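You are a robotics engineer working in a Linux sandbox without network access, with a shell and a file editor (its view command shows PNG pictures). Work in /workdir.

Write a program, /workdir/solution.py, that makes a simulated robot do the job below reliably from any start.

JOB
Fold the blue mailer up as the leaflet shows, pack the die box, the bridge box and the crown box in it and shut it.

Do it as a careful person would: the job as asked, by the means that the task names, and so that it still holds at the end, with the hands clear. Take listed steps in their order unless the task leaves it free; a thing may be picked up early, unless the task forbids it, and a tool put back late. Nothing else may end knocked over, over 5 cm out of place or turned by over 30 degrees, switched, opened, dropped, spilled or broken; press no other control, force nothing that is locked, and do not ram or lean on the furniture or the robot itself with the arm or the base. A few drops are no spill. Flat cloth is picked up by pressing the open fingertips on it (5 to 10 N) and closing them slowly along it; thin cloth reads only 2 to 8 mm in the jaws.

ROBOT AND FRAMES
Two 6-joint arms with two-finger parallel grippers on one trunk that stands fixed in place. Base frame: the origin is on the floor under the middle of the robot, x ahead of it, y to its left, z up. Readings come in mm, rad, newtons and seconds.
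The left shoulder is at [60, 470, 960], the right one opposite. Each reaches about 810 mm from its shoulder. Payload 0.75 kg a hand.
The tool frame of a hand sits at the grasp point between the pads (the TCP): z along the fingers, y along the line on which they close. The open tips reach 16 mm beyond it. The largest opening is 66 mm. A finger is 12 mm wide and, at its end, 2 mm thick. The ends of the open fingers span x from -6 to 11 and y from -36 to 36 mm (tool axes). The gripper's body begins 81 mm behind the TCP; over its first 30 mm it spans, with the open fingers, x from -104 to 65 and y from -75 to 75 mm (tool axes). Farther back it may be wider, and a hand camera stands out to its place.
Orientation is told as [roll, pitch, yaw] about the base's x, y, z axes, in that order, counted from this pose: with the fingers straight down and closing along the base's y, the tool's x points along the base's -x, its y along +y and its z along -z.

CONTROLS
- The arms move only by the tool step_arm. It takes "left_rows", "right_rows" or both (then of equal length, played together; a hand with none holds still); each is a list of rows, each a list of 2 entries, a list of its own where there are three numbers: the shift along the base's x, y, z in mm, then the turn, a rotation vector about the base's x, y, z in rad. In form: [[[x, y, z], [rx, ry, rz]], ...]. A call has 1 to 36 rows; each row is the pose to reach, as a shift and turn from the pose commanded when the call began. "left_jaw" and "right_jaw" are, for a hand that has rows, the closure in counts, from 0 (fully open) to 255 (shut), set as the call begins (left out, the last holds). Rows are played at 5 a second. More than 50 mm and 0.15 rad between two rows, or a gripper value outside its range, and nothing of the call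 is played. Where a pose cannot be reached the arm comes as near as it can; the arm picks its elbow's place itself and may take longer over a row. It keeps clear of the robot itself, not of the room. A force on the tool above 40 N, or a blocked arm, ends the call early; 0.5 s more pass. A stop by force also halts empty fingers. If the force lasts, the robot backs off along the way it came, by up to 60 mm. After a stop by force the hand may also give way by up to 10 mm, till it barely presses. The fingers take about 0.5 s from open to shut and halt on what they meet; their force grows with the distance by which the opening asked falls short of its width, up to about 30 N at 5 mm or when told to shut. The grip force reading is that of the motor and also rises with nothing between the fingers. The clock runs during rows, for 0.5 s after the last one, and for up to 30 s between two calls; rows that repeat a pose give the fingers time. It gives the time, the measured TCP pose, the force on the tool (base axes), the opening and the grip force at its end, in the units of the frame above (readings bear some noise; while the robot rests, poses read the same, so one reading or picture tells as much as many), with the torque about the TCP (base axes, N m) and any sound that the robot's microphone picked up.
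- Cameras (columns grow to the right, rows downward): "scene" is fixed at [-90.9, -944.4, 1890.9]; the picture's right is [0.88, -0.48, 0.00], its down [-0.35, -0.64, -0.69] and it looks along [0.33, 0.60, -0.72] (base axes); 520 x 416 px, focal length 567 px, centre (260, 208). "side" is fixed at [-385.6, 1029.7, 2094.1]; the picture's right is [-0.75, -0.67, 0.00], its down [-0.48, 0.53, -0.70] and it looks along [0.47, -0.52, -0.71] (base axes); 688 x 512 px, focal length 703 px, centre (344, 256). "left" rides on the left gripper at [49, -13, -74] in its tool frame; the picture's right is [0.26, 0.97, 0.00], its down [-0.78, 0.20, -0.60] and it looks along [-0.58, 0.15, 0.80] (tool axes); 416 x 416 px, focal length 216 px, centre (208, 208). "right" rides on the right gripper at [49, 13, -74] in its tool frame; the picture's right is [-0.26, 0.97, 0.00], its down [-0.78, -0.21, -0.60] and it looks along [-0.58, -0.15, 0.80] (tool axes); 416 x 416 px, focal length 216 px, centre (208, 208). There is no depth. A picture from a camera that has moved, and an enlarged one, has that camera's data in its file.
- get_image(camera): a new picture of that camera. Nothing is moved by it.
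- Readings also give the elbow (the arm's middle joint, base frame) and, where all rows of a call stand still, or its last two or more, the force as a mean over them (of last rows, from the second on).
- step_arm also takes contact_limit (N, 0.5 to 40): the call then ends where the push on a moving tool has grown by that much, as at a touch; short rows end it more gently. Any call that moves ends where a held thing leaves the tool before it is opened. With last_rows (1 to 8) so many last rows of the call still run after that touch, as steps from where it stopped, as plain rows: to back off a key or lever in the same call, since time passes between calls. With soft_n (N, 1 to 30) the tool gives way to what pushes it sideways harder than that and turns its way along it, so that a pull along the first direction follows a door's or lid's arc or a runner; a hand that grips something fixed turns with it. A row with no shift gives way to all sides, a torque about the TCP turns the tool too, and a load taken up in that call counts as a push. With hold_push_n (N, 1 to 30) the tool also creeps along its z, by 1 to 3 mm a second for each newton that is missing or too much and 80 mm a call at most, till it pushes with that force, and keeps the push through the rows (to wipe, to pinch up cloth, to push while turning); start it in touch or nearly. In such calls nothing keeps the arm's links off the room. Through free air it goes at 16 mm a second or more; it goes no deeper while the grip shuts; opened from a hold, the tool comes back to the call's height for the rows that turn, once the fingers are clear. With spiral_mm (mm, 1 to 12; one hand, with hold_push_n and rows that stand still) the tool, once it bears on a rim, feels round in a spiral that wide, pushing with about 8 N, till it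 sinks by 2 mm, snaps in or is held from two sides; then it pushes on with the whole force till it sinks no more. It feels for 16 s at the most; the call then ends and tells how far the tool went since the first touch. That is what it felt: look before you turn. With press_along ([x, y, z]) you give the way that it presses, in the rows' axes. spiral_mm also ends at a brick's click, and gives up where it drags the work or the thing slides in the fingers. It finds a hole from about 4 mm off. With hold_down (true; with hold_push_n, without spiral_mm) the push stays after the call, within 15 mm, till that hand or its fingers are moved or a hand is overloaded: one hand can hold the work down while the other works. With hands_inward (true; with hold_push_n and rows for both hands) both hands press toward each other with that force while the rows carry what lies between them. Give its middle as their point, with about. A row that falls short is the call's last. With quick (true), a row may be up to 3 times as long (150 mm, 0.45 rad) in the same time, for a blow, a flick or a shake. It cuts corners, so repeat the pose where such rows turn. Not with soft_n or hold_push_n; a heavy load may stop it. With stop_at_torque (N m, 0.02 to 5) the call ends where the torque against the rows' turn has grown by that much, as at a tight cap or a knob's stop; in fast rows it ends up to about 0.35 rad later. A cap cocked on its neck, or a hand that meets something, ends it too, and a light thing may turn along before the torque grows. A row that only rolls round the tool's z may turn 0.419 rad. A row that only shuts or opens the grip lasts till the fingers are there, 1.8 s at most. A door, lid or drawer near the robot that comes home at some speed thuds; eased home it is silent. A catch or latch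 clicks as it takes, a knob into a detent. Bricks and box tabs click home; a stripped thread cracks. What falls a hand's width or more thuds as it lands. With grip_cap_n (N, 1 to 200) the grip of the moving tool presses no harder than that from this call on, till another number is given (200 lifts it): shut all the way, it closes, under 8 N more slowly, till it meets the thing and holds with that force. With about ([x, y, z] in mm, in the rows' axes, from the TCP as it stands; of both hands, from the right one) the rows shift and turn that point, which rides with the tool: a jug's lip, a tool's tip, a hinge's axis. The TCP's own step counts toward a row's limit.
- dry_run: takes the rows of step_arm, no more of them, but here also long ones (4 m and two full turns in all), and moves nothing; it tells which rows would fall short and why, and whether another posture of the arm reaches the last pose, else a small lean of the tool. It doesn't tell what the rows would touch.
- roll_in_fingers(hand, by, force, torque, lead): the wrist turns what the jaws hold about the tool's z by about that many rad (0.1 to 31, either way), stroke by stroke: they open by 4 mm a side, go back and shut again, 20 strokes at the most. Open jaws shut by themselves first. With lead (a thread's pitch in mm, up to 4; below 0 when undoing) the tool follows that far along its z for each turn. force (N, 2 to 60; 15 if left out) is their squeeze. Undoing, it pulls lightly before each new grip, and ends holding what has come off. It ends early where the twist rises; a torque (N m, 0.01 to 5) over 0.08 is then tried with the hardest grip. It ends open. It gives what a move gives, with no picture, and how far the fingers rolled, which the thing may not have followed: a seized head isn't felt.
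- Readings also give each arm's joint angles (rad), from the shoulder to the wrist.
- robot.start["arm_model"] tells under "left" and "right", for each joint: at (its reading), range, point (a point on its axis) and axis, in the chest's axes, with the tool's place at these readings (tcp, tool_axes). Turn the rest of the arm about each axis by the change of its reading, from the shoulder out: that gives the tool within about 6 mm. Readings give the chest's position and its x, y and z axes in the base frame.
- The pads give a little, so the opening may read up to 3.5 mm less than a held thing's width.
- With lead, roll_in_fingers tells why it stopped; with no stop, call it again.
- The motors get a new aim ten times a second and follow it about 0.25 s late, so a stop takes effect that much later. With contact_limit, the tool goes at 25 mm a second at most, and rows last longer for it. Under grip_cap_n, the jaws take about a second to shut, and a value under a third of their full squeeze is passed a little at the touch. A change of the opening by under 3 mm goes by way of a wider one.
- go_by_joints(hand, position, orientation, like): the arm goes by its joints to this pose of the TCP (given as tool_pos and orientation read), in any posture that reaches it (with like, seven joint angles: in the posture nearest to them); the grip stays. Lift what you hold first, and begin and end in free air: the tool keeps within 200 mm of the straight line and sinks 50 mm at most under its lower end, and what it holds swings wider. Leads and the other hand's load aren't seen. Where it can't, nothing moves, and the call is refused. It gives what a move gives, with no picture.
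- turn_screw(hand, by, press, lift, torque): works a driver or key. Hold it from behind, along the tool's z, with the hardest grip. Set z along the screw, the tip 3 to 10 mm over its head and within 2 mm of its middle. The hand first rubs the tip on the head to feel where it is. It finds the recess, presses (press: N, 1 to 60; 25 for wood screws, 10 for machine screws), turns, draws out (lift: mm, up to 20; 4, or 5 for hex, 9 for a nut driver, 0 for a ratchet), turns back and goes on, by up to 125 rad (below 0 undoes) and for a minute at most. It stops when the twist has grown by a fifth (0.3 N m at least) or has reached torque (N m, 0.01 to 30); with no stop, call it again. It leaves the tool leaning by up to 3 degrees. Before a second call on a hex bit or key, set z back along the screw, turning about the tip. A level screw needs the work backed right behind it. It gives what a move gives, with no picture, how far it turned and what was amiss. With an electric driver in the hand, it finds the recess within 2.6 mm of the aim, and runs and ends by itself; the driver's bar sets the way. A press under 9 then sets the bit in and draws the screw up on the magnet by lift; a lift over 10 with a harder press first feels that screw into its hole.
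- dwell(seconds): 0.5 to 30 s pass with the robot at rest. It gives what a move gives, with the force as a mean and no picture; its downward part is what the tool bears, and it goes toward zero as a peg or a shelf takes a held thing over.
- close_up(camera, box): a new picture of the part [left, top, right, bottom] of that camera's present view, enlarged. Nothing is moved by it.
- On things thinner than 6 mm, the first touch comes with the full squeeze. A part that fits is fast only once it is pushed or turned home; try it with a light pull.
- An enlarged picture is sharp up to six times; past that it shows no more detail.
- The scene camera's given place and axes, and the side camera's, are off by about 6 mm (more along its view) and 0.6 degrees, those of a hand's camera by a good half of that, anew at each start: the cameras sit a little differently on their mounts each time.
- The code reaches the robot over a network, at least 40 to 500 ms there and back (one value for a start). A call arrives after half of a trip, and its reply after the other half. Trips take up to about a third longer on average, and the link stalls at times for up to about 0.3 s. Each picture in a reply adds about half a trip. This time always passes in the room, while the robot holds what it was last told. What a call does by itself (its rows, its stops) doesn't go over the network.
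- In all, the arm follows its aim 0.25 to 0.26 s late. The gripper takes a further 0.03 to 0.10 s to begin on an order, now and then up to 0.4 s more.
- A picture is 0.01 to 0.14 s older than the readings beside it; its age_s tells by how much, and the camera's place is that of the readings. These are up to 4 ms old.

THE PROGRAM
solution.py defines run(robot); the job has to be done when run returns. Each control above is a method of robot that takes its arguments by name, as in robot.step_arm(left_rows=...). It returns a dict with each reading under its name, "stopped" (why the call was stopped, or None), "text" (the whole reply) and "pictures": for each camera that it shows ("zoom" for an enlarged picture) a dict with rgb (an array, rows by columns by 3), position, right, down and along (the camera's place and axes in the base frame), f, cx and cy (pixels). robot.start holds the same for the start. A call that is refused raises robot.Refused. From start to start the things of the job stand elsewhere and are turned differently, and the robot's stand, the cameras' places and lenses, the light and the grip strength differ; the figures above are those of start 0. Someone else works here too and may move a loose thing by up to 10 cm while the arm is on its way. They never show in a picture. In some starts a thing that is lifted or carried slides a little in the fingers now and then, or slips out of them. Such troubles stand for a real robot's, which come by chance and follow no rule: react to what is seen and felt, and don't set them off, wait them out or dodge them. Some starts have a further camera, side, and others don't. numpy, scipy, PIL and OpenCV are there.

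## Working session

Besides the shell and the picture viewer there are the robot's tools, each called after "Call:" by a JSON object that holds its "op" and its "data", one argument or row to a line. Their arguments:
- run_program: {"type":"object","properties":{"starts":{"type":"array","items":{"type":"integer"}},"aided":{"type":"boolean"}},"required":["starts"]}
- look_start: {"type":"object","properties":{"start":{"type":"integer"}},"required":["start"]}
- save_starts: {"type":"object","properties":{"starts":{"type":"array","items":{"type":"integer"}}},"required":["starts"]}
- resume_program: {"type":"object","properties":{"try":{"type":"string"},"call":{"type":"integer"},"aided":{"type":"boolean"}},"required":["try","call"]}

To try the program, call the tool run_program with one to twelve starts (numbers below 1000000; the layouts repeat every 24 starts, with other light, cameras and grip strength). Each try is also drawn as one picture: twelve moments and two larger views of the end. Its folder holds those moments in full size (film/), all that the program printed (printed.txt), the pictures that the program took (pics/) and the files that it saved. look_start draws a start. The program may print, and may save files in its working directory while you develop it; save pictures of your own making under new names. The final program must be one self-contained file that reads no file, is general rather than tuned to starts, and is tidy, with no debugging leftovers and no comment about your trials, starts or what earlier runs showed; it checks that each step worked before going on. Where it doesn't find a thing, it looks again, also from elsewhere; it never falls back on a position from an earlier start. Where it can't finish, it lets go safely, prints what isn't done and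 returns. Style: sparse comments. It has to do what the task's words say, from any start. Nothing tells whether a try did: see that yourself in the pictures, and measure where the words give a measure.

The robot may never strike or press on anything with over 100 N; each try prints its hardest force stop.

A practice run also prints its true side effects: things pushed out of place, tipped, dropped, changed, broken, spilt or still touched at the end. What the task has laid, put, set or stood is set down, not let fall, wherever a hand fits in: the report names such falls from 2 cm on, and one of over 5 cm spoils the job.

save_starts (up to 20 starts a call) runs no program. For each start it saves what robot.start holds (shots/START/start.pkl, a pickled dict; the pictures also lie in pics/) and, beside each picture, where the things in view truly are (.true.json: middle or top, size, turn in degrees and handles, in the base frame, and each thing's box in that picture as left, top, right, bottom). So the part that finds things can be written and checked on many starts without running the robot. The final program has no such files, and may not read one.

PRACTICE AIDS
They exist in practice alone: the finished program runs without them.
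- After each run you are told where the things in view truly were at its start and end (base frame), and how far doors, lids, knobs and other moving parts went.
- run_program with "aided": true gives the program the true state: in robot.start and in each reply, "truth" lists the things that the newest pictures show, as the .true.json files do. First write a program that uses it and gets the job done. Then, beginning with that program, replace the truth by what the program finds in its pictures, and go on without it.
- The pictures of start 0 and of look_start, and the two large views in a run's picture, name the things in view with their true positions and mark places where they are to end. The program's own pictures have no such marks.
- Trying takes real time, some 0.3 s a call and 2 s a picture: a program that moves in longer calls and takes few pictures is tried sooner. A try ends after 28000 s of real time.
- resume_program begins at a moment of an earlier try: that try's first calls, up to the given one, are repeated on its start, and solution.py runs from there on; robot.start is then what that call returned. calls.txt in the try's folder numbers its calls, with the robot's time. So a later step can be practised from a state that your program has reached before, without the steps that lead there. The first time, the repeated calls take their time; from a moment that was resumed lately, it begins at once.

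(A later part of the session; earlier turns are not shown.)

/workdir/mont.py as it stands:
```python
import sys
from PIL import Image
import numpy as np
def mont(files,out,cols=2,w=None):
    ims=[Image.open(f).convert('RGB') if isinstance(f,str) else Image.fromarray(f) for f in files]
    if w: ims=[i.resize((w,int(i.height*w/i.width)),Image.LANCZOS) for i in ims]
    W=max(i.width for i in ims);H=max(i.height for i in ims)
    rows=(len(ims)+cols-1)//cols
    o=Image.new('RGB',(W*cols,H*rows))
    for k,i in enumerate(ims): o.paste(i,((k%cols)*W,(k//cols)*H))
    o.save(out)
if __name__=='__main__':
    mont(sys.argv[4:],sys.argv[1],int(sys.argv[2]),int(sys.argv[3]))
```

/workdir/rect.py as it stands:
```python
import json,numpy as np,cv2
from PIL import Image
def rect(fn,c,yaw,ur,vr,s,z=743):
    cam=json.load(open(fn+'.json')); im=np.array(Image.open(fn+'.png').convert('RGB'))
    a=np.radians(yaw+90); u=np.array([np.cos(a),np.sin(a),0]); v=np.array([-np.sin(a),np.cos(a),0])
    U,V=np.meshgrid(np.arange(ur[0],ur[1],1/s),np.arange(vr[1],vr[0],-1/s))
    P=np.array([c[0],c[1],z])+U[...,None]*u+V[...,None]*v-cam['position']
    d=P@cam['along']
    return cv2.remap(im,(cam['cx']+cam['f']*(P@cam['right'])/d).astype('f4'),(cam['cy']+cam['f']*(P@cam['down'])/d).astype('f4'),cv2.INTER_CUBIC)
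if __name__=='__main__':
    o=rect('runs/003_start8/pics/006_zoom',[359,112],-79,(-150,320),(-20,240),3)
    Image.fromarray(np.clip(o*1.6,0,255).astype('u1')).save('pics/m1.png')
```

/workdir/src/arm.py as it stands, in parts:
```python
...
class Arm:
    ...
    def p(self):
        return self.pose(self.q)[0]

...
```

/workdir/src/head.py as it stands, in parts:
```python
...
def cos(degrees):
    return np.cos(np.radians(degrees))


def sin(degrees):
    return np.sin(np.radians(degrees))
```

```bash
cd /workdir; cat src/vision.py src/calib.py
```

```text
# ---------------------------------------------------------------- seeing the mailer
class View:
    """A picture, its camera's pose, and how unsure that pose is (6 x 6: shift, turn)."""

    def __init__(self, picture):
        self.rgb = np.asarray(picture['rgb'])
        self.f, self.cx, self.cy = picture['f'], picture['cx'], picture['cy']
        self.p = np.array(picture['position'], float)
        axes = np.column_stack([picture['right'], picture['down'], picture['along']])
        self.R = Rotation.from_matrix(axes).as_matrix()
        self.cov = np.diag([6.0] * 3 + [0.01] * 3) ** 2
        self.height, self.width = self.rgb.shape[:2]
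        r, g, b = cv2.GaussianBlur(self.rgb.astype(np.float32), (0, 0), 0.7).transpose(2, 0, 1)
        plain = (b < 1.1 * r) & (b > 0.6 * r) & (g > 45)
        ratio = np.median(b[plain] / r[plain]) if plain.sum() > 500 else 0.85
        self.blue = b - ratio * r
        self.tint = self.blue / (b + 8) * np.clip((b - 1.02 * g) / (0.12 * b + 1), 0, 1)
        self.dark = ((self.tint < 0.2) & (g < 0.55 * np.percentile(g, 85))).astype(np.float32)

    def project(self, X):
        c = (X - self.p) @ self.R
        depth = np.maximum(c[..., 2], 1e-3)
        return np.stack([self.cx + self.f * c[..., 0] / depth, self.cy + self.f * c[..., 1] / depth], -1), c

    def ray(self, x, y):
        x, y = np.asarray(x, float), np.asarray(y, float)
        return np.stack([(x - self.cx) / self.f, (y - self.cy) / self.f, np.ones_like(x)], -1) @ self.R.T

    def on_plane(self, x, y, z):
        d = self.ray(x, y)
        return self.p + d * ((z - self.p[2]) / d[..., 2])[..., None]

    def within(self, px, border=2):
        return ((px[..., 0] > border) & (px[..., 0] < self.width - border)
                & (px[..., 1] > border) & (px[..., 1] < self.height - border))

    def sample(self, image, px):
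        px = (px - 0.5).astype(np.float32)
        shape = px.shape[:-1]
        px = px.reshape(shape[0], -1, 2)
        out = cv2.remap(image, px, None, cv2.INTER_LINEAR, borderMode=cv2.BORDER_REPLICATE)
        return out.reshape(shape + image.shape[2:])


def cast(frames, eye, X, own):
    """For sight lines to the points X: is another panel in front of them, is one behind."""
    Rs, ps = frames
    front = np.zeros(len(X), bool)
    behind = np.zeros(len(X), bool)
    length = np.linalg.norm(X - eye, axis=1)
    for i in range(len(NAMES)):
        e = (eye - ps[i]) @ Rs[i]
        d = (X - eye) @ Rs[i]
        t = (np.sign(e[2]) * CARD / 2 - e[2]) / np.where(np.abs(d[:, 2]) < 1e-6, 1e-6, d[:, 2])
        uv = e[:2] + d[:, :2] * t[:, None]
        gap = (t - 1) * length
        other = (own != i) & (t > 0)
        front |= other & (gap < -1.0) & _inside(i, uv, 1.0)
        behind |= other & (gap > 1.0) & _inside(i, uv, 1.5)
    return front, behind


def edges_in_view(mailer, view, frames=None):
    """The edge samples that this view should show: panel, place, pixel, outward normal, card behind."""
    Rs, ps = frames = frames or mailer.frames()
    panel, crease = EDGES[:, 0].astype(int), EDGES[:, 5].astype(int)
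    R = Rs[panel]
    X = ps[panel] + np.einsum('nij,nj->ni', R[:, :, :2], EDGES[:, 1:3])
    sight = view.p - X
    facing = (sight * R[:, :, 2]).sum(1) / np.linalg.norm(sight, axis=1)
    X = X + np.sign(facing)[:, None] * R[:, :, 2] * CARD / 2
    out = np.einsum('nij,nj->ni', R[:, :, :2], EDGES[:, 3:5])
    px, c = view.project(X)
    folded = (crease == 0) | ((np.abs(mailer.angle[crease]) > 0.8) & (facing < 0))
    keep = np.flatnonzero(folded & (np.abs(facing) > 0.12) & (c[:, 2] > 30) & view.within(px))
    front, behind = cast(frames, view.p, X[keep], panel[keep])
    keep, behind = keep[~front], behind[~front]
    X, px, out = X[keep], px[keep], out[keep]
    along = view.project(X + 0.5 * np.cross(R[keep, :, 2], out))[0] - px
    normal = along[:, ::-1] * [1, -1] / (np.linalg.norm(along, axis=1)[:, None] + 1e-9)
    normal *= np.sign(((view.project(X + 0.5 * out)[0] - px) * normal).sum(1))[:, None]
    return panel[keep], X, px, normal, behind | (crease[keep] > 0)


def find_edges(view, px, normal, either, reach):
    """Along each normal, the offset in pixels of the likeliest edge of blue card, and its strength."""
    steps = np.arange(-reach - 3, reach + 4.0)
    line = px[:, None] + normal[:, None] * steps[:, None]
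    blue, tint = view.sample(view.blue, line), view.sample(view.tint, line)
    drop = (blue[:, 2:-4] - blue[:, 4:-2]) / (np.maximum(blue[:, 1:-5], blue[:, 5:-1]) + 10)
    drop = np.where(either[:, None], np.maximum(drop, -0.7 * drop), drop)
    good = (np.maximum(tint[:, :-6], tint[:, 1:-5]) > 0.25) & view.within(line[:, 3:-3], 1)
    peak = np.zeros_like(good)
    peak[:, 1:-1] = (drop[:, 1:-1] >= drop[:, :-2]) & (drop[:, 1:-1] > drop[:, 2:])
    score = np.minimum(drop, 0.35) * good * peak * np.exp(-0.7 * (steps[3:-3] / reach) ** 2)
    k = np.clip(score.argmax(1), 1, score.shape[1] - 2)
    n = np.arange(len(k))
    a, b, c = drop[n, k - 1], drop[n, k], drop[n, k + 1]
    offset = steps[3:-3][k] + np.clip(0.5 * (a - c) / np.minimum(a - 2 * b + c, -1e-6), -0.5, 0.5)
    return offset, np.where(score[n, k] > 0.02, np.clip((b - 0.06) / 0.16, 0, 1), 0)


def fit(mailer, views, sigma, reaches=(12, 8, 5, 3, 2, 1.5, 1.5)):
    """Moves the mailer and the views' cameras till the model's edges lie on the pictures' edges.

    sigma: how unsure shift (3), turn (3) and the creases are beforehand. reaches: search widths in mm.
    Returns how unsure they are afterwards; each view gets its cov and the share of edges found."""
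    count = 5 + len(NAMES)
    size = count + 6 * len(views)
    prior = np.zeros((size, size))
    prior[:count, :count] = np.diag(1 / np.maximum(sigma, 1e-5) ** 2)
    for k, view in enumerate(views):
        at = slice(count + 6 * k, count + 6 * k + 6)
        prior[at, at] = np.linalg.inv(view.cov)
    moved = np.zeros(size)
    for reach in reaches:
        Rs, ps = frames = mailer.frames()
        axes = np.einsum('nij,nj->ni', Rs, AXIS)[1:]
        pivots = (ps + np.einsum('nij,nj->ni', Rs, PIVOT))[1:]
        rows, offsets, weights, scales, owners = [], [], [], [], []
        for k, view in enumerate(views):
            panel, X, px, normal, either = edges_in_view(mailer, view, frames)
            view.found, view.expected = np.zeros(len(NAMES)), np.bincount(panel, minlength=len(NAMES))
            if len(X) < 5:
                continue
            c = view.project(X)[1]
            mm = c[:, 2] / view.f
            offset, strength = find_edges(view, px, normal, either, int(np.clip(reach / np.median(mm), 2.5, 40)))
            pull = np.column_stack([normal, -(normal * c[:, :2]).sum(1) / c[:, 2]]) @ view.R.T
            J = np.zeros((len(X), size))
            J[:, :3], J[:, 3:6] = pull, np.cross(X - mailer.p, pull)
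            J[:, 6:count] = np.einsum('nji,ni->nj', np.cross(axes, X[:, None] - pivots), pull) * MOVES[panel, 1:]
            J[:, count + 6 * k:count + 6 * k + 6] = -np.hstack([pull, np.cross(X - view.p, pull)])
            rows.append(J)
            offsets.append(offset * mm)
            weights.append(strength / (1.2 ** 2 + mm ** 2))
            scales.append(np.maximum(0.4 * reach, 0.8 * mm))
            owners.append((view, panel, strength))
        if not rows:
            return np.asarray(sigma)
        J, offset, weight, scale = map(np.concatenate, (rows, offsets, weights, scales))
        step = np.zeros(size)
        for _ in range(4):
            robust = 1 / (1 + ((offset - J @ step) / scale) ** 2) ** 2
            Jw = J * (weight * robust)[:, None]
            H = Jw.T @ J + prior
            step = np.linalg.solve(H, Jw.T @ offset - prior @ moved)
        moved += step
        mailer.p, mailer.R = mailer.p + step[:3], turn(step[3:6]) @ mailer.R
        mailer.angle[1:] += step[6:count]
        for k, view in enumerate(views):
            s = step[count + 6 * k:count + 6 * k + 6]
            view.p, view.R = view.p + s[:3], turn(s[3:]) @ view.R
        for view, panel, strength in owners:
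            view.found = np.bincount(panel, (strength > 0.3) * (robust[:len(panel)] > 0.2), len(NAMES))
            robust = robust[len(panel):]
    cov = np.linalg.inv(H)
    for k, view in enumerate(views):
        view.cov_after = cov[count + 6 * k:count + 6 * k + 6, count + 6 * k:count + 6 * k + 6]
    return np.sqrt(np.diag(cov)[:count])


def unsure(shift=0.0, yaw=0.0, lift=0.0, tilt=0.0, creases=0.0, **named):
    """The sigma for fit, from mm and degrees."""
    sigma = np.r_[shift, shift, lift, np.radians([tilt, tilt, yaw]), np.full(len(NAMES) - 1, np.radians(creases))]
    for i, name in enumerate(NAMES):
        kind = name if isinstance(name, str) else name[0]
        if kind in named:
            sigma[5 + i] = np.radians(named[kind])
    return sigma
def locate(mailer, views, yaws, scale=4.0):
    """Searches the whole table for the mailer's silhouette; gives the best match and how well it matches."""
    xs, ys = np.arange(-100, 1000, scale), np.arange(-600, 900, scale)
    grid = np.stack(np.broadcast_arrays(xs[:, None], ys, TABLE + CARD), -1)
    maps = []
    for view in views:
        px, c = view.project(grid)
        seen = view.within(px) & (c[..., 2] > 30)
        px = np.clip(px, -5, 2000)
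        blue, hidden = view.sample(view.tint, px) > 0.25, view.sample(view.dark, px) > 0.5
        maps.append((seen * np.where(blue, 1, np.where(hidden, -0.1, -1))).astype(np.float32))
    half, best = int(330 / scale), (-1, mailer)
    for yaw in yaws:
        trial = mailer.copy()
        trial.R = turn([0, 0, yaw])
        Rs, ps = trial.frames()
        score, area = 0, 0
        for view, seen in zip(views, maps):
            shape = np.zeros((2 * half + 1, 2 * half + 1), np.uint8)
            for R, p, outline in zip(Rs, ps, OUTLINE):
                d = p + outline @ R[:, :2].T - view.p
                flat = view.p + d * ((TABLE + CARD - view.p[2]) / np.minimum(d[:, 2:], -20)) - trial.p
                cv2.fillConvexPoly(shape, np.round(flat[:, 1::-1] / scale + half).astype(np.int32), 1)
            rim = cv2.dilate(shape, np.ones((9, 9), np.uint8)) - shape
            score = score + cv2.filter2D(seen, -1, shape.astype(np.float32), borderType=cv2.BORDER_CONSTANT)
            score = score - cv2.filter2D(np.maximum(seen, 0), -1, rim.astype(np.float32), borderType=cv2.BORDER_CONSTANT)
            area += int(shape.sum())
        i, j = np.unravel_index(score.argmax(), score.shape)
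        if score[i, j] / area > best[0]:
            trial.p = np.array([xs[i], ys[j], TABLE + CARD / 2])
            best = score[i, j] / area, trial
    return best[1], best[0]


# ---------------------------------------------------------------- calibration
def _finger_edges():
    """Points on the outline of the open fingers, and the way that their edges run, in tool axes."""
    points, ways = [], []
    for s in (1, -1):
        for start, way, steps in (((-1.67, 32.85, 16), (1, 0, 0), np.linspace(1.5, 8.2, 6)),
                                  ((-1.67, 32.85, 16), (-0.359, 0.097, -1), np.linspace(2, 30, 8)),
                                  ((8.05, 35.03, 16), (0.199, 0.434, -1), np.linspace(2, 30, 8))):
            points += [(start + t * np.array(way)) * [1, s, 1] for t in steps]
            ways += [unit(way) * [1, s, 1]] * len(steps)
    return np.array(points), np.array(ways)


FINGER_POINTS, FINGER_WAYS = _finger_edges()
MOUNT_SIGMA = np.array([4.0] * 3 + [0.005] * 3)
OFFSET_SIGMA = np.array([0.01] * 3 + [0.06] * 3)


def mounted(place, mount):
    return place[0] + mount[:3], turn(mount[3:]) @ place[1]


def finger_errors(views, place):
    """Finds the fingers' outline in a hand's pictures; gives a function from the mount to the misfit."""
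    eye = copy.copy(views[0])
    grey = cv2.GaussianBlur(np.max([v.rgb.max(2) for v in views], 0).astype(np.float32), (0, 0), 0.6)
    light = np.minimum(grey, 3 * np.percentile(grey, 10) + 40)

    def outline(mount):
        eye.p, eye.R = mounted(place, mount)
        px = eye.project(FINGER_POINTS)[0]
        along = eye.project(FINGER_POINTS + 0.1 * FINGER_WAYS)[0] - px
        normal = along[:, ::-1] * [1, -1] / np.linalg.norm(along, axis=1)[:, None]
        inward = eye.project(FINGER_POINTS * [0, 0, 1] + np.sign(FINGER_POINTS) * [0, 36, 0] + [3, 0, -12])[0] - px
        top = np.tile(np.arange(22) >= 14, 2)
        return px, normal * -np.sign(np.where(top, normal[:, 1], (normal * inward).sum(1)))[:, None]

    def misfit(mount):
        px, normal = outline(mount)
        return ((px - seen) * normal).sum(1) / 1.0

    mount = np.zeros(6)
    for reach in (22, 12, 6, 3, 2):
        px, normal = outline(mount)
        steps = np.arange(-reach - 1, reach + 1.1, 0.25)
        profile = eye.sample(light if reach > 3 else grey, px[:, None] + normal[:, None] * steps[:, None])
        rise = profile[:, 8:] - profile[:, :-8]
        rise = np.maximum(rise - 0.7 * rise.max(1, keepdims=True), 0) + 1e-9
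        seen = px + normal * (rise @ steps[4:-4] / rise.sum(1))[:, None]
        mount = least_squares(lambda m: np.r_[misfit(m), m / MOUNT_SIGMA], mount, x_scale=MOUNT_SIGMA, loss='soft_l1').x
    return misfit, mount


def adjust(arms, mailer, shots, fingers):
    """Finds the joints' offsets, the cameras' mounts and the blank's place that explain the shots best.

    A shot is an arm, its joint readings, its camera's nominal place and a view fitted to the blank."""
    roots = [np.linalg.cholesky(np.linalg.inv(view.cov_after + np.diag([0.5] * 3 + [0.002] * 3) ** 2)).T
             for *_, view in shots]
    sigma = np.r_[np.tile(np.r_[OFFSET_SIGMA, MOUNT_SIGMA], 2), 30, 30, 0.1]

    def errors(x):
        own = dict(zip(arms, x[:24].reshape(2, 12)))
        W, shift = turn([0, 0, x[26]]), np.r_[x[24:26], 0]
        out = [x / sigma] + [fingers[arm](own[arm][6:]) for arm in fingers]
        for (arm, q, place, view), root in zip(shots, roots):
            p, R = arm.tool(q + own[arm][:6])
            cp, cR = mounted(place, own[arm][6:])
            out.append(root @ np.r_[mailer.p + shift + W @ (view.p - mailer.p) - p - R @ cp, rotvec(W @ view.R @ (R @ cR).T)])
        return np.concatenate(out)

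    start = np.r_[np.concatenate([np.r_[arm.offset, arm.mount] for arm in arms]), 0, 0, 0]
    best = least_squares(errors, start, x_scale=sigma, loss='soft_l1', f_scale=1.5)
    for arm, x in zip(arms, best.x[:24].reshape(2, 12)):
        arm.offset, arm.mount = x[:6], x[6:]
    mailer.p, mailer.R = mailer.p + np.r_[best.x[24:26], 0], turn([0, 0, best.x[26]]) @ mailer.R
    return np.sqrt((best.fun[-6 * len(shots):].reshape(-1, 6) ** 2).mean(1))
```

```bash
cd /workdir; cat src/eyes.py src/job.py src/x_dev.py src/e6.py mk.py dev.py
```

```text
# ---------------------------------------------------------------- looking
GAZE = unit([-0.4, 0, 0.92])
EYE = np.array([46.0, 0, -90])


def bearing(vector):
    return np.degrees(np.arctan2(vector[1], vector[0]))


class Watcher(Body):
    """The robot with its cameras and what it knows of the mailer."""

    def __init__(self, robot):
        super().__init__(robot)
        self.fixed = {name: View(picture) for name, picture in robot.start['pictures'].items()
                      if name in ('scene', 'side')}
        self.trusted = set()
        self.mailer = Mailer(380, 200, 0)

    def hand_view(self, arm):
        picture = self.call('get_image', camera=arm.name)['pictures'][arm.name]
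        view = View(picture)
        view.place = arm.camera(picture)
        p, R = arm.tool(arm.q + arm.offset)
        cp, cR = mounted(view.place, arm.mount)
        view.p, view.R = p + R @ cp, R @ cR
        view.cov = np.diag([0.7] * 3 + [0.003] * 3) ** 2
        return view

    def fixed_view(self, name, centre=None, radius=None):
        """A fixed camera's picture, whole or enlarged round a point."""
        known = self.fixed[name]
        if centre is None:
            view = View(self.call('get_image', camera=name)['pictures'][name])
        else:
            px, c = known.project(centre)
            size = np.array([known.width, known.height])
            half = min(radius * known.f / c[2] / known.height, 0.5) * size
            px = np.clip(px, half, size - half)
            box = [int(k) for k in (*(px - half), *(px + half))]
            view = View(self.call('close_up', camera=name, box=box)['pictures']['zoom'])
        view.p, view.R = known.p.copy(), known.R.copy()
        view.cov = np.diag([1.0] * 3 + [0.0005] * 3) ** 2
        return view

    def viewpoint(self, arm, R, target, distance):
        """A pose with these axes from which the hand's camera sees the target, drawn back till it is in reach."""
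        p = target - R @ (EYE + GAZE * distance)
        while arm.joints(p, R)[2] < 0.55:
            p = p + 10 * unit(arm.shoulder + [150, 0, -50] - p)
        return p, R

    def park(self, *arms):
        self.move({arm: [self.parking(arm)] for arm in arms})

    def parking(self, arm):
        return np.array([350, 70 + 480 * arm.side, 930.0]), pointing(-70 * arm.side)

    def find_blank(self):
        for arm in self.arms:
            self.jump(arm, *self.parking(arm))
        self.move({arm: [arm.aim] for arm in self.arms}, jaws={arm: OPEN for arm in self.arms})
        for y in (None, 400, 250):
            if y:
                self.move({self.left: [((300, y, 1020), pointing(-40))]})
            for views in ([self.fixed_view(name) for name in self.fixed], [self.hand_view(self.left)]):
                self.mailer, score = locate(self.mailer, views, np.radians(np.arange(-180, 180, 6)))
                if score > 0.45:
                    return
        raise Trouble('the blank was not found')

    def align(self, view, shift, twist):
        """Corrects a poorly known camera by the flat blank; tells whether enough of that was seen."""
        m = self.mailer
        seen, _ = locate(m, [view], m.yaw + np.radians([-8, -4, 0, 4, 8]))
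        if np.linalg.norm(seen.p - m.p) < 130:
            spin = turn([0, 0, m.yaw - seen.yaw])
            view.p, view.R = m.p + spin @ (view.p - seen.p), spin @ view.R
        view.cov = np.diag([shift] * 3 + [twist] * 3) ** 2
        fit(m, [view], unsure(), reaches=(25, 20, 15, 12, 8, 5, 3, 2, 1.5, 1.5))
        return view.found.sum() > max(100, 0.45 * view.expected.sum())

    def calibrate(self):
        """Pictures of the flat blank from several poses tell where hands and cameras truly are."""
        poses = {self.left: [(-70, 90, 0), (-90, 55, -100), (-110, 75, 0), (-30, 70, 60), (0, 90, 0)],
                 self.right: [(70, 90, 0), (70, 58, 100), (90, 75, 20), (60, 60, -80), (40, 85, 0)]}
        for attempt in range(3):
            shots, views = [], {arm: [] for arm in self.arms}
            for k in range(5):
                self.move({arm: [self.viewpoint(arm, pointing(*poses[arm][k]),
                                                self.mailer.p + [40, 90 * arm.side, 0], 250 + 30 * attempt)]
                           for arm in self.arms}, rest=1)
                for arm in self.arms:
                    view = self.hand_view(arm)
                    views[arm].append(view)
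                    if self.align(view, 25, 0.06):
                        shots.append((arm, arm.q, view.place, view))
            fingers = {}
            for arm in self.arms:
                fingers[arm], arm.mount = finger_errors(views[arm], views[arm][0].place)
            misfit = adjust(self.arms, self.mailer, shots, fingers) if shots else []
            good = [shot[0] for shot, error in zip(shots, misfit) if error < 2]
            print('calibration misfit', np.round(misfit, 1))
            if min(good.count(arm) for arm in self.arms) >= 4:
                break
            self.find_blank()
        else:
            raise Trouble('the arms could not be calibrated')

    def calibrate_fixed(self):
        for name, known in self.fixed.items():
            view = self.fixed_view(name, self.mailer.at(70, 0, 0), 270)
            if self.align(view, 20, 0.02):
                known.p, known.R = view.p, view.R
                self.trusted.add(name)


# ---------------------------------------------------------------- folding
def lower_finger(p, R, width):
    """The hand's pose that puts the lower finger's end at p."""
    return p + R[:, 1] * np.sign(R[2, 1]) * (width / 2 + 1), R


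class Folder(Watcher):
    def heading(self, degrees=0):
        return np.degrees(self.mailer.yaw) + degrees

    def arc(self, name, u, v, degrees, w=0.0):
        """Where a point of the flat blank would be with that panel's crease at this angle."""
        m = self.mailer.copy()
        m[name] = degrees
        return m.on(name, u, v, w)

    def outward(self, name):
        return self.mailer.R @ np.cross(UP, AXIS[INDEX[name]])

    def over(self, p, R, height):
        return np.r_[p[:2], max(p[2], TABLE + height)], R

    def travel(self, arm, p, R, height, **options):
        """Up to this height over the table, across, and down to the pose."""
        self.move({arm: [self.over(*arm.aim, height), self.over(p, R, height), (p, R)]}, **options)

    def holding_axes(self, p):
        """The steepest way for the right hand to point at p."""
        heading = bearing(p - self.right.shoulder)
        for dip in (55, 50, 45, 40, 35):
            R = pointing(heading, dip)
            if self.right.joints(p, R)[2] > 0.6:
                break
        return R

    def hold(self, p, force, height=40, width=30):
        """The right hand presses on p."""
        R = self.holding_axes(p)
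        p = p + UP * 5 * np.hypot(*R[:2, 2])
        self.let_go(rise=0)
        self.travel(self.right, p + 8 * UP, R, height, jaws={self.right: width})
        self.move({self.right: [(p, R), (p, R, -force * UP)]}, speed=40)

    def let_go(self, rise=30):
        p, R = self.right.aim
        if self.right.force.any() or rise:
            self.move({self.right: [(p, R), (p + rise * UP, R)]})

    def lift_edge(self, arm, name, u, v, R, height=40):
        """Presses one fingertip against a flat panel's cut edge and carries that up by friction."""
        out, edge = self.outward(name), self.mailer.at(u, v, -CARD / 2)
        self.travel(arm, *lower_finger(edge + 7 * out + 8 * UP, R, OPEN), height, jaws={arm: OPEN})
        self.settle(arm)
        path = [(edge + 7 * out, -UP), (edge, -2 * out - UP), (edge, -7 * out - 2 * UP)]
        self.move({arm: [(*lower_finger(p, R, OPEN), f) for p, f in path]}, speed=35)
        pushes = ((4, 7), (10, 7), (20, 7), (30, 6), (40, 5), (50, 4), (60, 3), (70, 2), (80, 0))
        path = [(self.arc(name, u, v, a), -n * out) for a, n in pushes]
        path += [(path[-1][0] + 10 * out + 18 * UP, 0 * UP), (path[-1][0] + 55 * out + 10 * UP, 0 * UP)]
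        self.move({arm: [(*lower_finger(p, R, OPEN), f) for p, f in path]}, speed=70)

    def sweep(self, arm, name, u, v, R, most, width=30):
        """Pushes a raised panel over with one fingertip behind it."""
        start = self.mailer[name] - 12
        first = self.arc(name, u, v, start, -2.5)
        path = [self.arc(name, u, v, a, -2.5) for a in np.linspace(start, most, 12)]
        self.travel(arm, *lower_finger(first + 28 * self.outward(name), R, width), 60, jaws={arm: width})
        self.move({arm: [lower_finger(p, R, width) for p in path]}, speed=80)
        self.settle(arm)
        return path

    def unsweep(self, arm, name, u, v, R, most, width=30):
        path = [self.arc(name, u, v, a, -2.5) for a in np.linspace(most, 100, 5)]
        path += [path[-1] + 25 * self.outward(name), path[-1] + 35 * self.outward(name) + 35 * UP]
        self.move({arm: [lower_finger(p, R, width) for p in path]}, speed=100)


import pickle
from PIL import Image
np.set_printoptions(precision=1, suppress=True, linewidth=200)
class Dev:
    n = 0
    calls = 0
    def call(self, control, **a):
        r = super().call(control, **a)
        self.calls += 1
        if 'truth' in r: self.now = {t['name']: t for t in r['truth']}
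        if 't' in r: self.t = r['t']
        if 'left_tool_pos' in r: self.last = r
        if r.get('stopped') or 'click' in r.get('text', '') or 'thud' in r.get('text', '') or 'sound' in r:
            print('   !!', r.get('stopped'), r.get('sound'), [l for l in r['text'].split('\n') if 'click' in l or 'thud' in l][:2])
        return r
    def show(self, tag='', *arms):
        print(f'{tag} #{self.calls} t{self.t:.0f}', *[f"{a.name[0]} at{self.mailer.local(a.p)} e{(a.p - a.aim[0]) @ self.mailer.R} F{np.round(np.array(self.last[a.name + '_ft_force']) @ self.mailer.R)} w{a.width}" for a in arms or self.arms])
    def ang(self, tag='', thr=0.9):
        now = getattr(self, 'now', {})
        m = now.get('blue mailer', {})
        ab = lambda n: ''.join(w[0] for w in n.split()[2:]) + ('' if len(n.split()) > 3 else n.split()[-1][1:])
        print('  ', tag, m.get('centre'), m.get('yaw'), m.get('tilt'), ' '.join(f"{ab(n)}={t['now']:.0f}" for n, t in sorted(now.items()) if 'now' in t and abs(t['now']) > thr))
    def snap(self, tag, centre=None, radius=200, cams=None):
        for name in cams or self.fixed:
            v = self.fixed_view(name, self.mailer.at(20, 0, 50) if centre is None else centre, radius) if name in self.fixed else self.hand_view(getattr(self, name))
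            self.keep(v.rgb, f'{tag}_{name}')
            self.ang(tag + ' ' + name)
    def keep(self, rgb, name):
        Image.fromarray(rgb).save(f'z{self.n:02d}_{name}.png'); self.n += 1
    def store(self, tag):
        self.snapshots = getattr(self, 'snapshots', {})
        for v in self.fixed.values():
            for k in ('rgb', 'blue', 'tint', 'dark'): v.__dict__.pop(k, None)
        d = {k: v for k, v in self.__dict__.items() if k not in ('robot', 'snapshots', 'arms', 'left', 'right', 'fixed', 'mailer', 'last', 'now')}
        d.update(_arms=[a.__dict__ for a in self.arms], _fixed={k: v.__dict__ for k, v in self.fixed.items()}, _mailer=self.mailer.__dict__)
        pickle.dump(d, open(f'state_{tag}.pkl', 'wb'))
        print(f'== state {tag} after call {self.calls}, t {self.t:.0f}')
    def restore(self, robot, blob):
        import base64, zlib
        d = pickle.loads(zlib.decompress(base64.b64decode(blob)))
        def make(cls, dd):
            o = cls.__new__(cls); o.__dict__.update(dd); return o
        self.left, self.right = self.arms = [make(Arm, a) for a in d.pop('_arms')]
        self.fixed = {k: make(View, v) for k, v in d.pop('_fixed').items()}
        self.mailer = make(Mailer, d.pop('_mailer'))
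        self.__dict__.update(d); self.robot = robot; self.last = robot.start
        return self
    TRUE = {'front': 'front wall', 'back': 'back wall', 'lid': 'lid', 'tuck': 'tuck flap', 'front_ear': 'front ear', 'back_ear': 'back ear', 'wing': 'lid wing', 'outer': 'outer wall', 'top': 'wall top', 'inner': 'inner wall'}
    def true_name(self, n):
        return 'blue mailer ' + (self.TRUE[n] if isinstance(n, str) else ('left ' if n[1] > 0 else 'right ') + self.TRUE[n[0]])
    def peek(self, tag, centre=None, radius=220, hands=None, save=True):
        m = self.mailer; T = {}; views = {}
        for name in list(self.fixed) + [a.name for a in (self.arms if hands is None else hands)]:
            views[name] = self.fixed_view(name, m.at(30, 0, 50) if centre is None else centre, radius) if name in self.fixed else self.hand_view(getattr(self, name))
            T.update(self.now)
        self.now = T; before = m.copy()
        for n in NAMES[1:]:
            t = T.get(self.true_name(n))
            if t: m[n] = t['now']
        t = T.get('blue mailer')
        if t:
            if not hasattr(self, 'bias'): self.bias = (m.p - t['centre'], m.yaw - np.radians(t['yaw']))
            m.p, m.R = np.r_[(t['centre'] + self.bias[0])[:2], 741.5], turn([0, 0, np.radians(t['yaw']) + self.bias[1]])
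        if save:
            pickle.dump(dict(tag=tag, truth=T, before=before.__dict__, mailer=m.copy().__dict__, arms=[(a.q, a.offset, a.width) for a in self.arms],
                             views={k: {j: x for j, x in v.__dict__.items() if j not in ('blue', 'tint', 'dark')} for k, v in views.items()}), open(f'v{self.n:02d}_{tag}.pkl', 'wb'))
            H = 416
            self.keep(np.hstack([cv2.resize(v.rgb, (v.width * H // v.height, H)) for v in views.values()]), tag)
        fit(m, list(views.values()), unsure(1.5, 0.7, creases=0.5), reaches=(4, 3, 2, 1.5))
        self.ang(tag); self.T = T
class X(Dev, Folder): pass
def run(robot):
    b = X.__new__(X).restore(robot, BLOB)
    m = b.mailer; L, Rr = b.arms; b.peek('0', hands=[], save=False)
    for dip, roll in ((90, 90), (75, 90), (60, 90), (75, 0)):
        out = []
        for x in (280, 260, 240, 220, 200):
            R = pointing(0, dip, roll); p = lower_finger(np.array([x, 200, 740.]), R, OPEN)[0] if roll else np.array([x, 200, 742.])
            p1, R1 = L.tool(L.joints(p, R)); p0, R0 = L.sent
            r = robot.dry_run(left_rows=[[(p1 + 150 * UP - p0).tolist(), rotvec(R1 @ R0.T).tolist()], [(p1 - p0).tolist(), rotvec(R1 @ R0.T).tolist()]]); b.calls += 1
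            out.append(r['text'][:170])
            if x < 280 and out[-1][:40] != out[0][:40]: break
        print(dip, roll, x, out[-1])
    b.hold(m.at(30, -60, 1.5), 22); R = pointing(b.heading(), 78, 90)
    b.lift_edge(L, 'front', -121.5, -40, R); b.peek('lifted')
    if m['front'] < 15: return
    b.hold(m.at(20, -185, 1.5), 10)
    for most in (150, 170):
        b.sweep(L, 'front', -106, 25, R, most); b.show('swept', L); b.peek('max', hands=[], save=False)
        b.unsweep(L, 'front', -106, 25, R, most); b.peek('rest')
    b.store('front')
import sys,base64,zlib,os
# mk.py exp [state.pkl] : builds solution.py for an experiment
parts=[p for p in ['head','model','vision','arm','calib','eyes','boxes','job'] if os.path.exists(f'src/{p}.py')]
s=''.join(open(f'src/{p}.py').read().rstrip('\n')+'\n\n\n' for p in parts+['x_dev',sys.argv[1]])
if len(sys.argv)>2: s+='BLOB = %r\n'%base64.b64encode(zlib.compress(open(sys.argv[2],'rb').read())).decode()
else: s+='BLOB = None\n'
open('solution.py','w').write(s); compile(s,'s','exec')
import numpy as np, pickle, json, cv2, os
for f in ['head','model','vision','arm','calib','eyes','boxes','job']:
    if os.path.exists(f'src/{f}.py'): exec(open(f'src/{f}.py').read())
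from mont import mont
np.set_printoptions(precision=2,suppress=True,linewidth=200)
def overlay(m,v,scale=1.5,gain=1.3):
    im=cv2.resize(np.clip(v.rgb*gain,0,255).astype('u1'),None,fx=scale,fy=scale,interpolation=cv2.INTER_CUBIC)
    panel,X,px,n,e=edges_in_view(m,v)
    for p,k in zip(px,e): cv2.circle(im,(int(p[0]*scale),int(p[1]*scale)),1,(255,255,0) if k else (255,0,0),-1)
    return im
```

View /workdir/start0/pics/000_side.png

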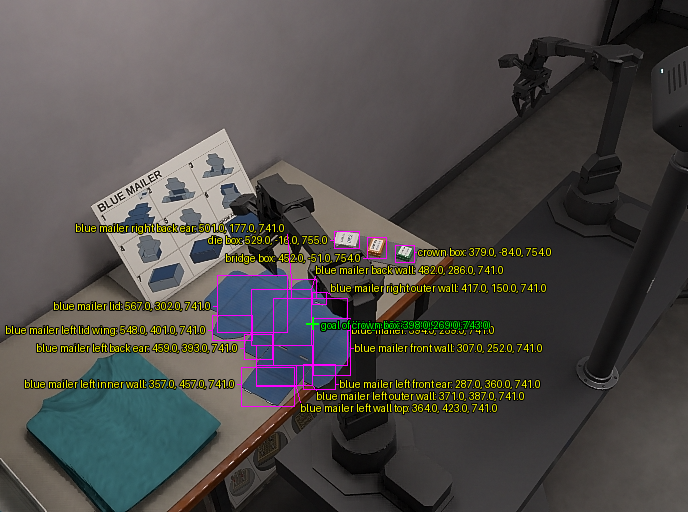

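```bash
cd /workdir; ls pics runs/020_start22 runs/021_start22 runs/017_start22; tail -30 runs/021_start22/printed.txt; cat shots/22/pics/*side*.true.json | python -c "
import json,sys
d=json.load(sys.stdin)
for t in (d if isinstance(d,list) else d['things']): print(t)
" | cut -c1-400; nproc; free -g
```

```text
pics:
m1.png
m2.png

runs/017_start22:
calls.txt
film
film.png
pics
printed.txt
solution.py
state_cal.pkl
z00_32_scene.png
z01_100_scene.png
z02_rest_scene.png

runs/020_start22:
calls.txt
film
film.png
pics
printed.txt
solution.py
state_pinched.pkl
v00_up.pkl
v01_rest.pkl
v02_pinch.pkl
v03_unheld8.pkl
v04_unheld16.pkl
v05_unheld30.pkl
v06_60.pkl
v07_free.pkl
z00_up.png
z01_rest.png
z02_pinch.png
z03_unheld8.png
z04_unheld16.png
z05_unheld30.png
z06_60.png
z07_free.png

runs/021_start22:
calls.txt
film
film.png
pics
printed.txt
solution.py
   0 [374.0, 163.0, 741.0] -80.0 0 
90 90 240 left hand would fall short: row 2 (row 2: the arm would meet the robot's body; short by 8.0 mm and 0.0 rad; no clear posture reaches the last pose from here; it does with
75 90 240 left hand would fall short: row 2 (row 2: the arm would meet the robot's body; short by 16.0 mm and 0.0 rad; no clear posture reaches the last pose from here; it does wit
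60 90 260 left hand would fall short: row 2 (row 2: the arm would meet the robot's body; short by 31.0 mm and 0.0 rad; no clear posture reaches the last pose from here; it does wit
75 0 260 left hand would fall short: row 2 (row 2: the arm would meet the robot's body; short by 15.0 mm and 0.0 rad; no clear posture reaches the last pose from here; it does wit
Traceback (most recent call last):
  File "solution.py", line 959, in run
    b.lift_edge(L, 'front', -121.5, -40, R); b.peek('lifted')
    ~~~~~~~~~~~^^^^^^^^^^^^^^^^^^^^^^^^^^^^
  File "solution.py", line 848, in lift_edge
    self.travel(arm, *lower_finger(edge + 7 * out + 8 * UP, R, OPEN), height, jaws={arm: OPEN})
    ~~~~~~~~~~~^^^^^^^^^^^^^^^^^^^^^^^^^^^^^^^^^^^^^^^^^^^^^^^^^^^^^^^^^^^^^^^^^^^^^^^^^^^^^^^^
  File "solution.py", line 821, in travel
    self.move({arm: [self.over(*arm.aim, height), self.over(p, R, height), (p, R)]}, **options)
    ~~~~~~~~~^^^^^^^^^^^^^^^^^^^^^^^^^^^^^^^^^^^^^^^^^^^^^^^^^^^^^^^^^^^^^^^^^^^^^^^^^^^^^^^^^^
  File "solution.py", line 556, in move
    self.play(poses, options)
    ~~~~~~~~~^^^^^^^^^^^^^^^^
  File "solution.py", line 579, in play
    raise Trouble(f"a move was cut short: {reply['stopped'] or short[0]}")
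<run_path>.Trouble: a move was cut short: left hand out of reach, approached as far as the arm can
{'name': 'blue mailer', 'centre': [374.0, 163.0, 741.0], 'size': [176.0, 113.0, 3.0], 'yaw': -80.0, 'tilt': 0, 'foot_top_z': [740.0, 743.0], 'box': [217, 218, 340, 316]}
{'name': 'die box', 'centre': [587.0, -188.0, 755.0], 'size': [50.0, 62.0, 20.0], 'yaw': -87.0, 'tilt': 0, 'foot_top_z': [745.0, 765.0], 'box': [498, 386, 572, 446]}
{'name': 'blue mailer inside', 'top': [378.0, 164.0, 743.0], 'size': [132.0, 86.0], 'yaw': -80.0}
{'name': 'bridge box', 'centre': [502.0, -183.0, 754.0], 'size': [56.0, 38.0, 18.0], 'yaw': -94.0, 'tilt': 0, 'foot_top_z': [745.0, 763.0], 'box': [436, 403, 488, 461]}
{'name': 'crown box', 'centre': [422.0, -178.0, 754.0], 'size': [40.0, 40.0, 18.0], 'yaw': -100.0, 'tilt': 0, 'foot_top_z': [745.0, 763.0], 'box': [370, 425, 413, 469]}
{'name': 'blue mailer front wall', 'centre': [286.0, 148.0, 741.0], 'moves': 'turns', 'axis': [-0.17, 0.98, 0.0], 'pivot': [318.0, 154.0, 741.0], 'now': 0.0, 'shut_open': [90.0, 0.0], 'box': [175, 241, 261, 332]}
{'name': 'blue mailer right front ear', 'centre': [306.0, 40.0, 741.0], 'handles': [[314.0, 21.0, 741.0]], 'moves': 'turns', 'axis': [-0.98, -0.17, 0.0], 'pivot': [300.0, 64.0, 741.0], 'now': -0.0, 'shut_open': [90.0, 0.0], 'box': [216, 315, 273, 354]}
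{'name': 'blue mailer right outer wall', 'centre': [395.0, 44.0, 741.0], 'moves': 'turns', 'axis': [-0.98, -0.17, 0.0], 'pivot': [389.0, 76.0, 741.0], 'now': -0.0, 'shut_open': [90.0, 0.0], 'box': [262, 288, 364, 351]}
{'name': 'blue mailer right wall top', 'centre': [401.0, 9.0, 741.0], 'moves': 'turns', 'axis': [-0.98, -0.17, 0.0], 'pivot': [400.0, 12.0, 741.0], 'now': 0.0, 'shut_open': [90.0, 0.0], 'box': [284, 320, 363, 351]}
{'name': 'blue mailer back wall', 'centre': [461.0, 179.0, 741.0], 'moves': 'turns', 'axis': [0.17, -0.98, 0.0], 'pivot': [429.0, 173.0, 741.0], 'now': 0.0, 'shut_open': [90.0, 0.0], 'box': [289, 207, 381, 287]}
{'name': 'blue mailer left front ear', 'centre': [268.0, 256.0, 741.0], 'handles': [[269.0, 276.0, 741.0]], 'moves': 'turns', 'axis': [0.98, 0.17, 0.0], 'pivot': [271.0, 231.0, 741.0], 'now': -0.0, 'shut_open': [90.0, 0.0], 'box': [172, 222, 215, 253]}
{'name': 'blue mailer right back ear', 'centre': [479.0, 70.0, 741.0], 'handles': [[479.0, 50.0, 741.0]], 'moves': 'turns', 'axis': [-0.98, -0.17, 0.0], 'pivot': [477.0, 95.0, 741.0], 'now': 0.0, 'shut_open': [90.0, 0.0], 'box': [341, 273, 388, 310]}
{'name': 'blue mailer left outer wall', 'centre': [353.0, 282.0, 741.0], 'moves': 'turns', 'axis': [0.98, 0.17, 0.0], 'pivot': [358.0, 250.0, 741.0], 'now': -0.0, 'shut_open': [90.0, 0.0], 'box': [202, 204, 287, 240]}
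{'name': 'blue mailer right inner wall', 'centre': [407.0, -26.0, 741.0], 'handles': [[411.0, -50.0, 741.0]], 'moves': 'turns', 'axis': [-0.98, -0.17, 0.0], 'pivot': [401.0, 6.0, 741.0], 'now': 0.0, 'shut_open': [90.0, 0.0], 'box': [286, 323, 385, 388]}
{'name': 'blue mailer left wall top', 'centre': [346.0, 318.0, 741.0], 'moves': 'turns', 'axis': [0.98, 0.17, 0.0], 'pivot': [347.0, 314.0, 741.0], 'now': 0.0, 'shut_open': [90.0, 0.0], 'box': [203, 201, 244, 215]}
{'name': 'blue mailer left back ear', 'centre': [441.0, 287.0, 741.0], 'handles': [[434.0, 305.0, 741.0]], 'moves': 'turns', 'axis': [0.98, 0.17, 0.0], 'pivot': [447.0, 263.0, 741.0], 'now': 0.0, 'shut_open': [90.0, 0.0], 'box': [287, 202, 325, 218]}
2
               total        used        free      shared  buff/cache   available
Mem:               3           0           3           0           0           3
Swap:              0           0           0
```

```bash
cd /workdir; cat top.py | head -40; cat > t10.py <<'E'
from dev import *
import glob
for s in range(24):
    T={}
    for f in glob.glob(f'shots/{s}/pics/*.true.json'):
        d=json.load(open(f))
        for t in (d if isinstance(d,list) else d['things']): T[t['name']]=t
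    m=T['blue mailer']; c=np.array(m['centre'][:2]); yaw=(m['yaw']+90+90)%180-90
    out=f"{s:2d} c={c[0]:.0f},{c[1]:.0f} yaw={yaw:.0f} fx={c[0]-121.5*cos(yaw)+70*abs(sin(yaw)):.0f} "
    for n in ('die box','bridge box','crown box'):
        b=T.get(n)
        if b: p=np.array(b['centre'][:2]); out+=f"| {p[0]:.0f},{p[1]:.0f} y{b['yaw']:.0f} L{np.linalg.norm(p-[60,470]):.0f} R{np.linalg.norm(p-[60,-470]):.0f} "
    print(out, [n for n in T if 'mailer' not in n and 'box' not in n])
E
python t10.py
```

```text
import json,numpy as np,cv2
from rect import rect
from mont import mont
ims=[]
for s in range(24):
    best=None
    cs={c:json.load(open(f'shots/{s}/pics/000_{c}.json')) for c in ['scene','side']}
    a=rect(f'shots/{s}/pics/000_scene',[0,0],-90,(150,850),(-400,650),0.33,z=741)
    b=rect(f'shots/{s}/pics/000_side',[0,0],-90,(150,850),(-400,650),0.33,z=741)
    o=np.where((a.astype(int).sum(2)/np.percentile(a.sum(2),90)>b.astype(int).sum(2)/np.percentile(b.sum(2),90)*0.7)[...,None],a,b)
    o=np.ascontiguousarray(np.rot90(np.clip(o*1.4,0,255).astype('u1')))
    cv2.putText(o,str(s),(5,20),0,0.6,(255,255,0),2)
    cv2.circle(o,(int(650*.33),int((850-350)*.33)),2,(255,0,0),-1)
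    ims.append(o)
mont(ims,'pics/m1.png',4)
 0 c=394,269 yaw=11 fx=288 | 529,-16 y-60 L675 R653 | 452,-51 y-66 L652 R574 | 379,-84 y-72 L639 R501  []
 1 c=328,133 yaw=8 fx=217 | 509,-193 y163 L801 R528 | 542,-114 y157 L757 R599 | 573,-40 y151 L723 R669  []
 2 c=359,93 yaw=-28 fx=285 | 530,-238 y-118 L850 R524 | 460,-191 y-124 L773 R488 | 393,-147 y-130 L701 R464  []
 3 c=399,325 yaw=24 fx=316 | 606,-81 y-102 L776 R670 | 525,-55 y-108 L701 R623 | 449,-31 y-114 L634 R587  []
 4 c=378,133 yaw=19 fx=286 | 531,-130 y-53 L763 R581 | 458,-174 y-59 L757 R496 | 390,-216 y-65 L761 R416  ['dispatch board']
 5 c=389,149 yaw=9 fx=280 | 626,-119 y-50 L817 R666 | 556,-167 y-56 L807 R581 | 490,-212 y-62 L806 R501  []
 6 c=414,211 yaw=23 fx=330 | 568,-33 y41 L715 R670 | 616,-103 y34 L798 R666 | 661,-169 y28 L877 R672  []
 7 c=403,244 yaw=-14 fx=302 | 592,-89 y-93 L772 R654 | 508,-76 y-99 L706 R597 | 429,-64 y-105 L649 R549  ['dispatch board']
 8 c=359,112 yaw=11 fx=253 | 586,-234 y-56 L879 R577 | 511,-273 y-63 L869 R492 | 440,-310 y-69 L868 R412  []
 9 c=364,79 yaw=26 fx=285 | 528,-155 y-58 L781 R564 | 452,-193 y-64 L770 R480 | 380,-228 y-70 L768 R401  []
10 c=367,187 yaw=5 fx=252 | 488,-231 y112 L821 R490 | 570,-207 y106 L848 R574 | 647,-185 y100 L880 R653  ['dispatch board']
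11 c=357,98 yaw=-18 fx=263 | 601,-196 y-76 L858 R606 | 516,-207 y-83 L816 R526 | 437,-217 y-89 L784 R454  []
12 c=376,167 yaw=-39 fx=326 | 616,-217 y-98 L884 R611 | 534,-197 y-104 L818 R547 | 456,-178 y-110 L759 R492  ['dispatch board']
13 c=358,154 yaw=19 fx=266 | 534,-37 y20 L694 R642 | 555,-119 y14 L769 R607 | 574,-197 y8 L842 R582  ['dispatch board']
14 c=378,189 yaw=-9 fx=269 | 393,-116 y88 L674 R486 | 478,-128 y81 L730 R540 | 557,-139 y75 L786 R597  ['dispatch board']
15 c=378,190 yaw=2 fx=259 | 286,-123 y85 L635 R414 | 370,-139 y79 L683 R453 | 448,-154 y73 L735 R500  ['dispatch board']
16 c=342,73 yaw=-12 fx=238 | 645,-190 y-90 L882 R649 | 560,-182 y-96 L822 R577 | 480,-174 y-102 L769 R514  ['dispatch board']
17 c=410,302 yaw=-21 fx=322 | 439,-157 y96 L733 R492 | 524,-156 y90 L779 R560 | 604,-155 y84 L829 R629  []
18 c=397,198 yaw=22 fx=311 | 341,-181 y91 L709 R403 | 426,-188 y84 L753 R462 | 506,-196 y78 L802 R523  ['dispatch board']
19 c=337,310 yaw=24 fx=254 | 512,-88 y-116 L718 R592 | 440,-42 y-123 L638 R572 | 373,1 y-129 L564 R566  ['dispatch board']
20 c=372,223 yaw=27 fx=296 | 488,-110 y-63 L721 R559 | 408,-140 y-69 L702 R480 | 334,-169 y-75 L695 R407  ['dispatch board']
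21 c=340,311 yaw=-25 fx=259 | 536,-99 y-171 L742 R604 | 532,-14 y-178 L676 R656 | 528,66 y176 L618 R712  []
22 c=374,163 yaw=10 fx=267 | 587,-188 y-87 L843 R598 | 502,-183 y-94 L789 R527 | 422,-178 y-100 L742 R465  []
23 c=340,135 yaw=19 fx=248 | 330,-138 y87 L665 R428 | 413,-152 y80 L715 R475 | 492,-165 y74 L768 R529  ['dispatch board']
```

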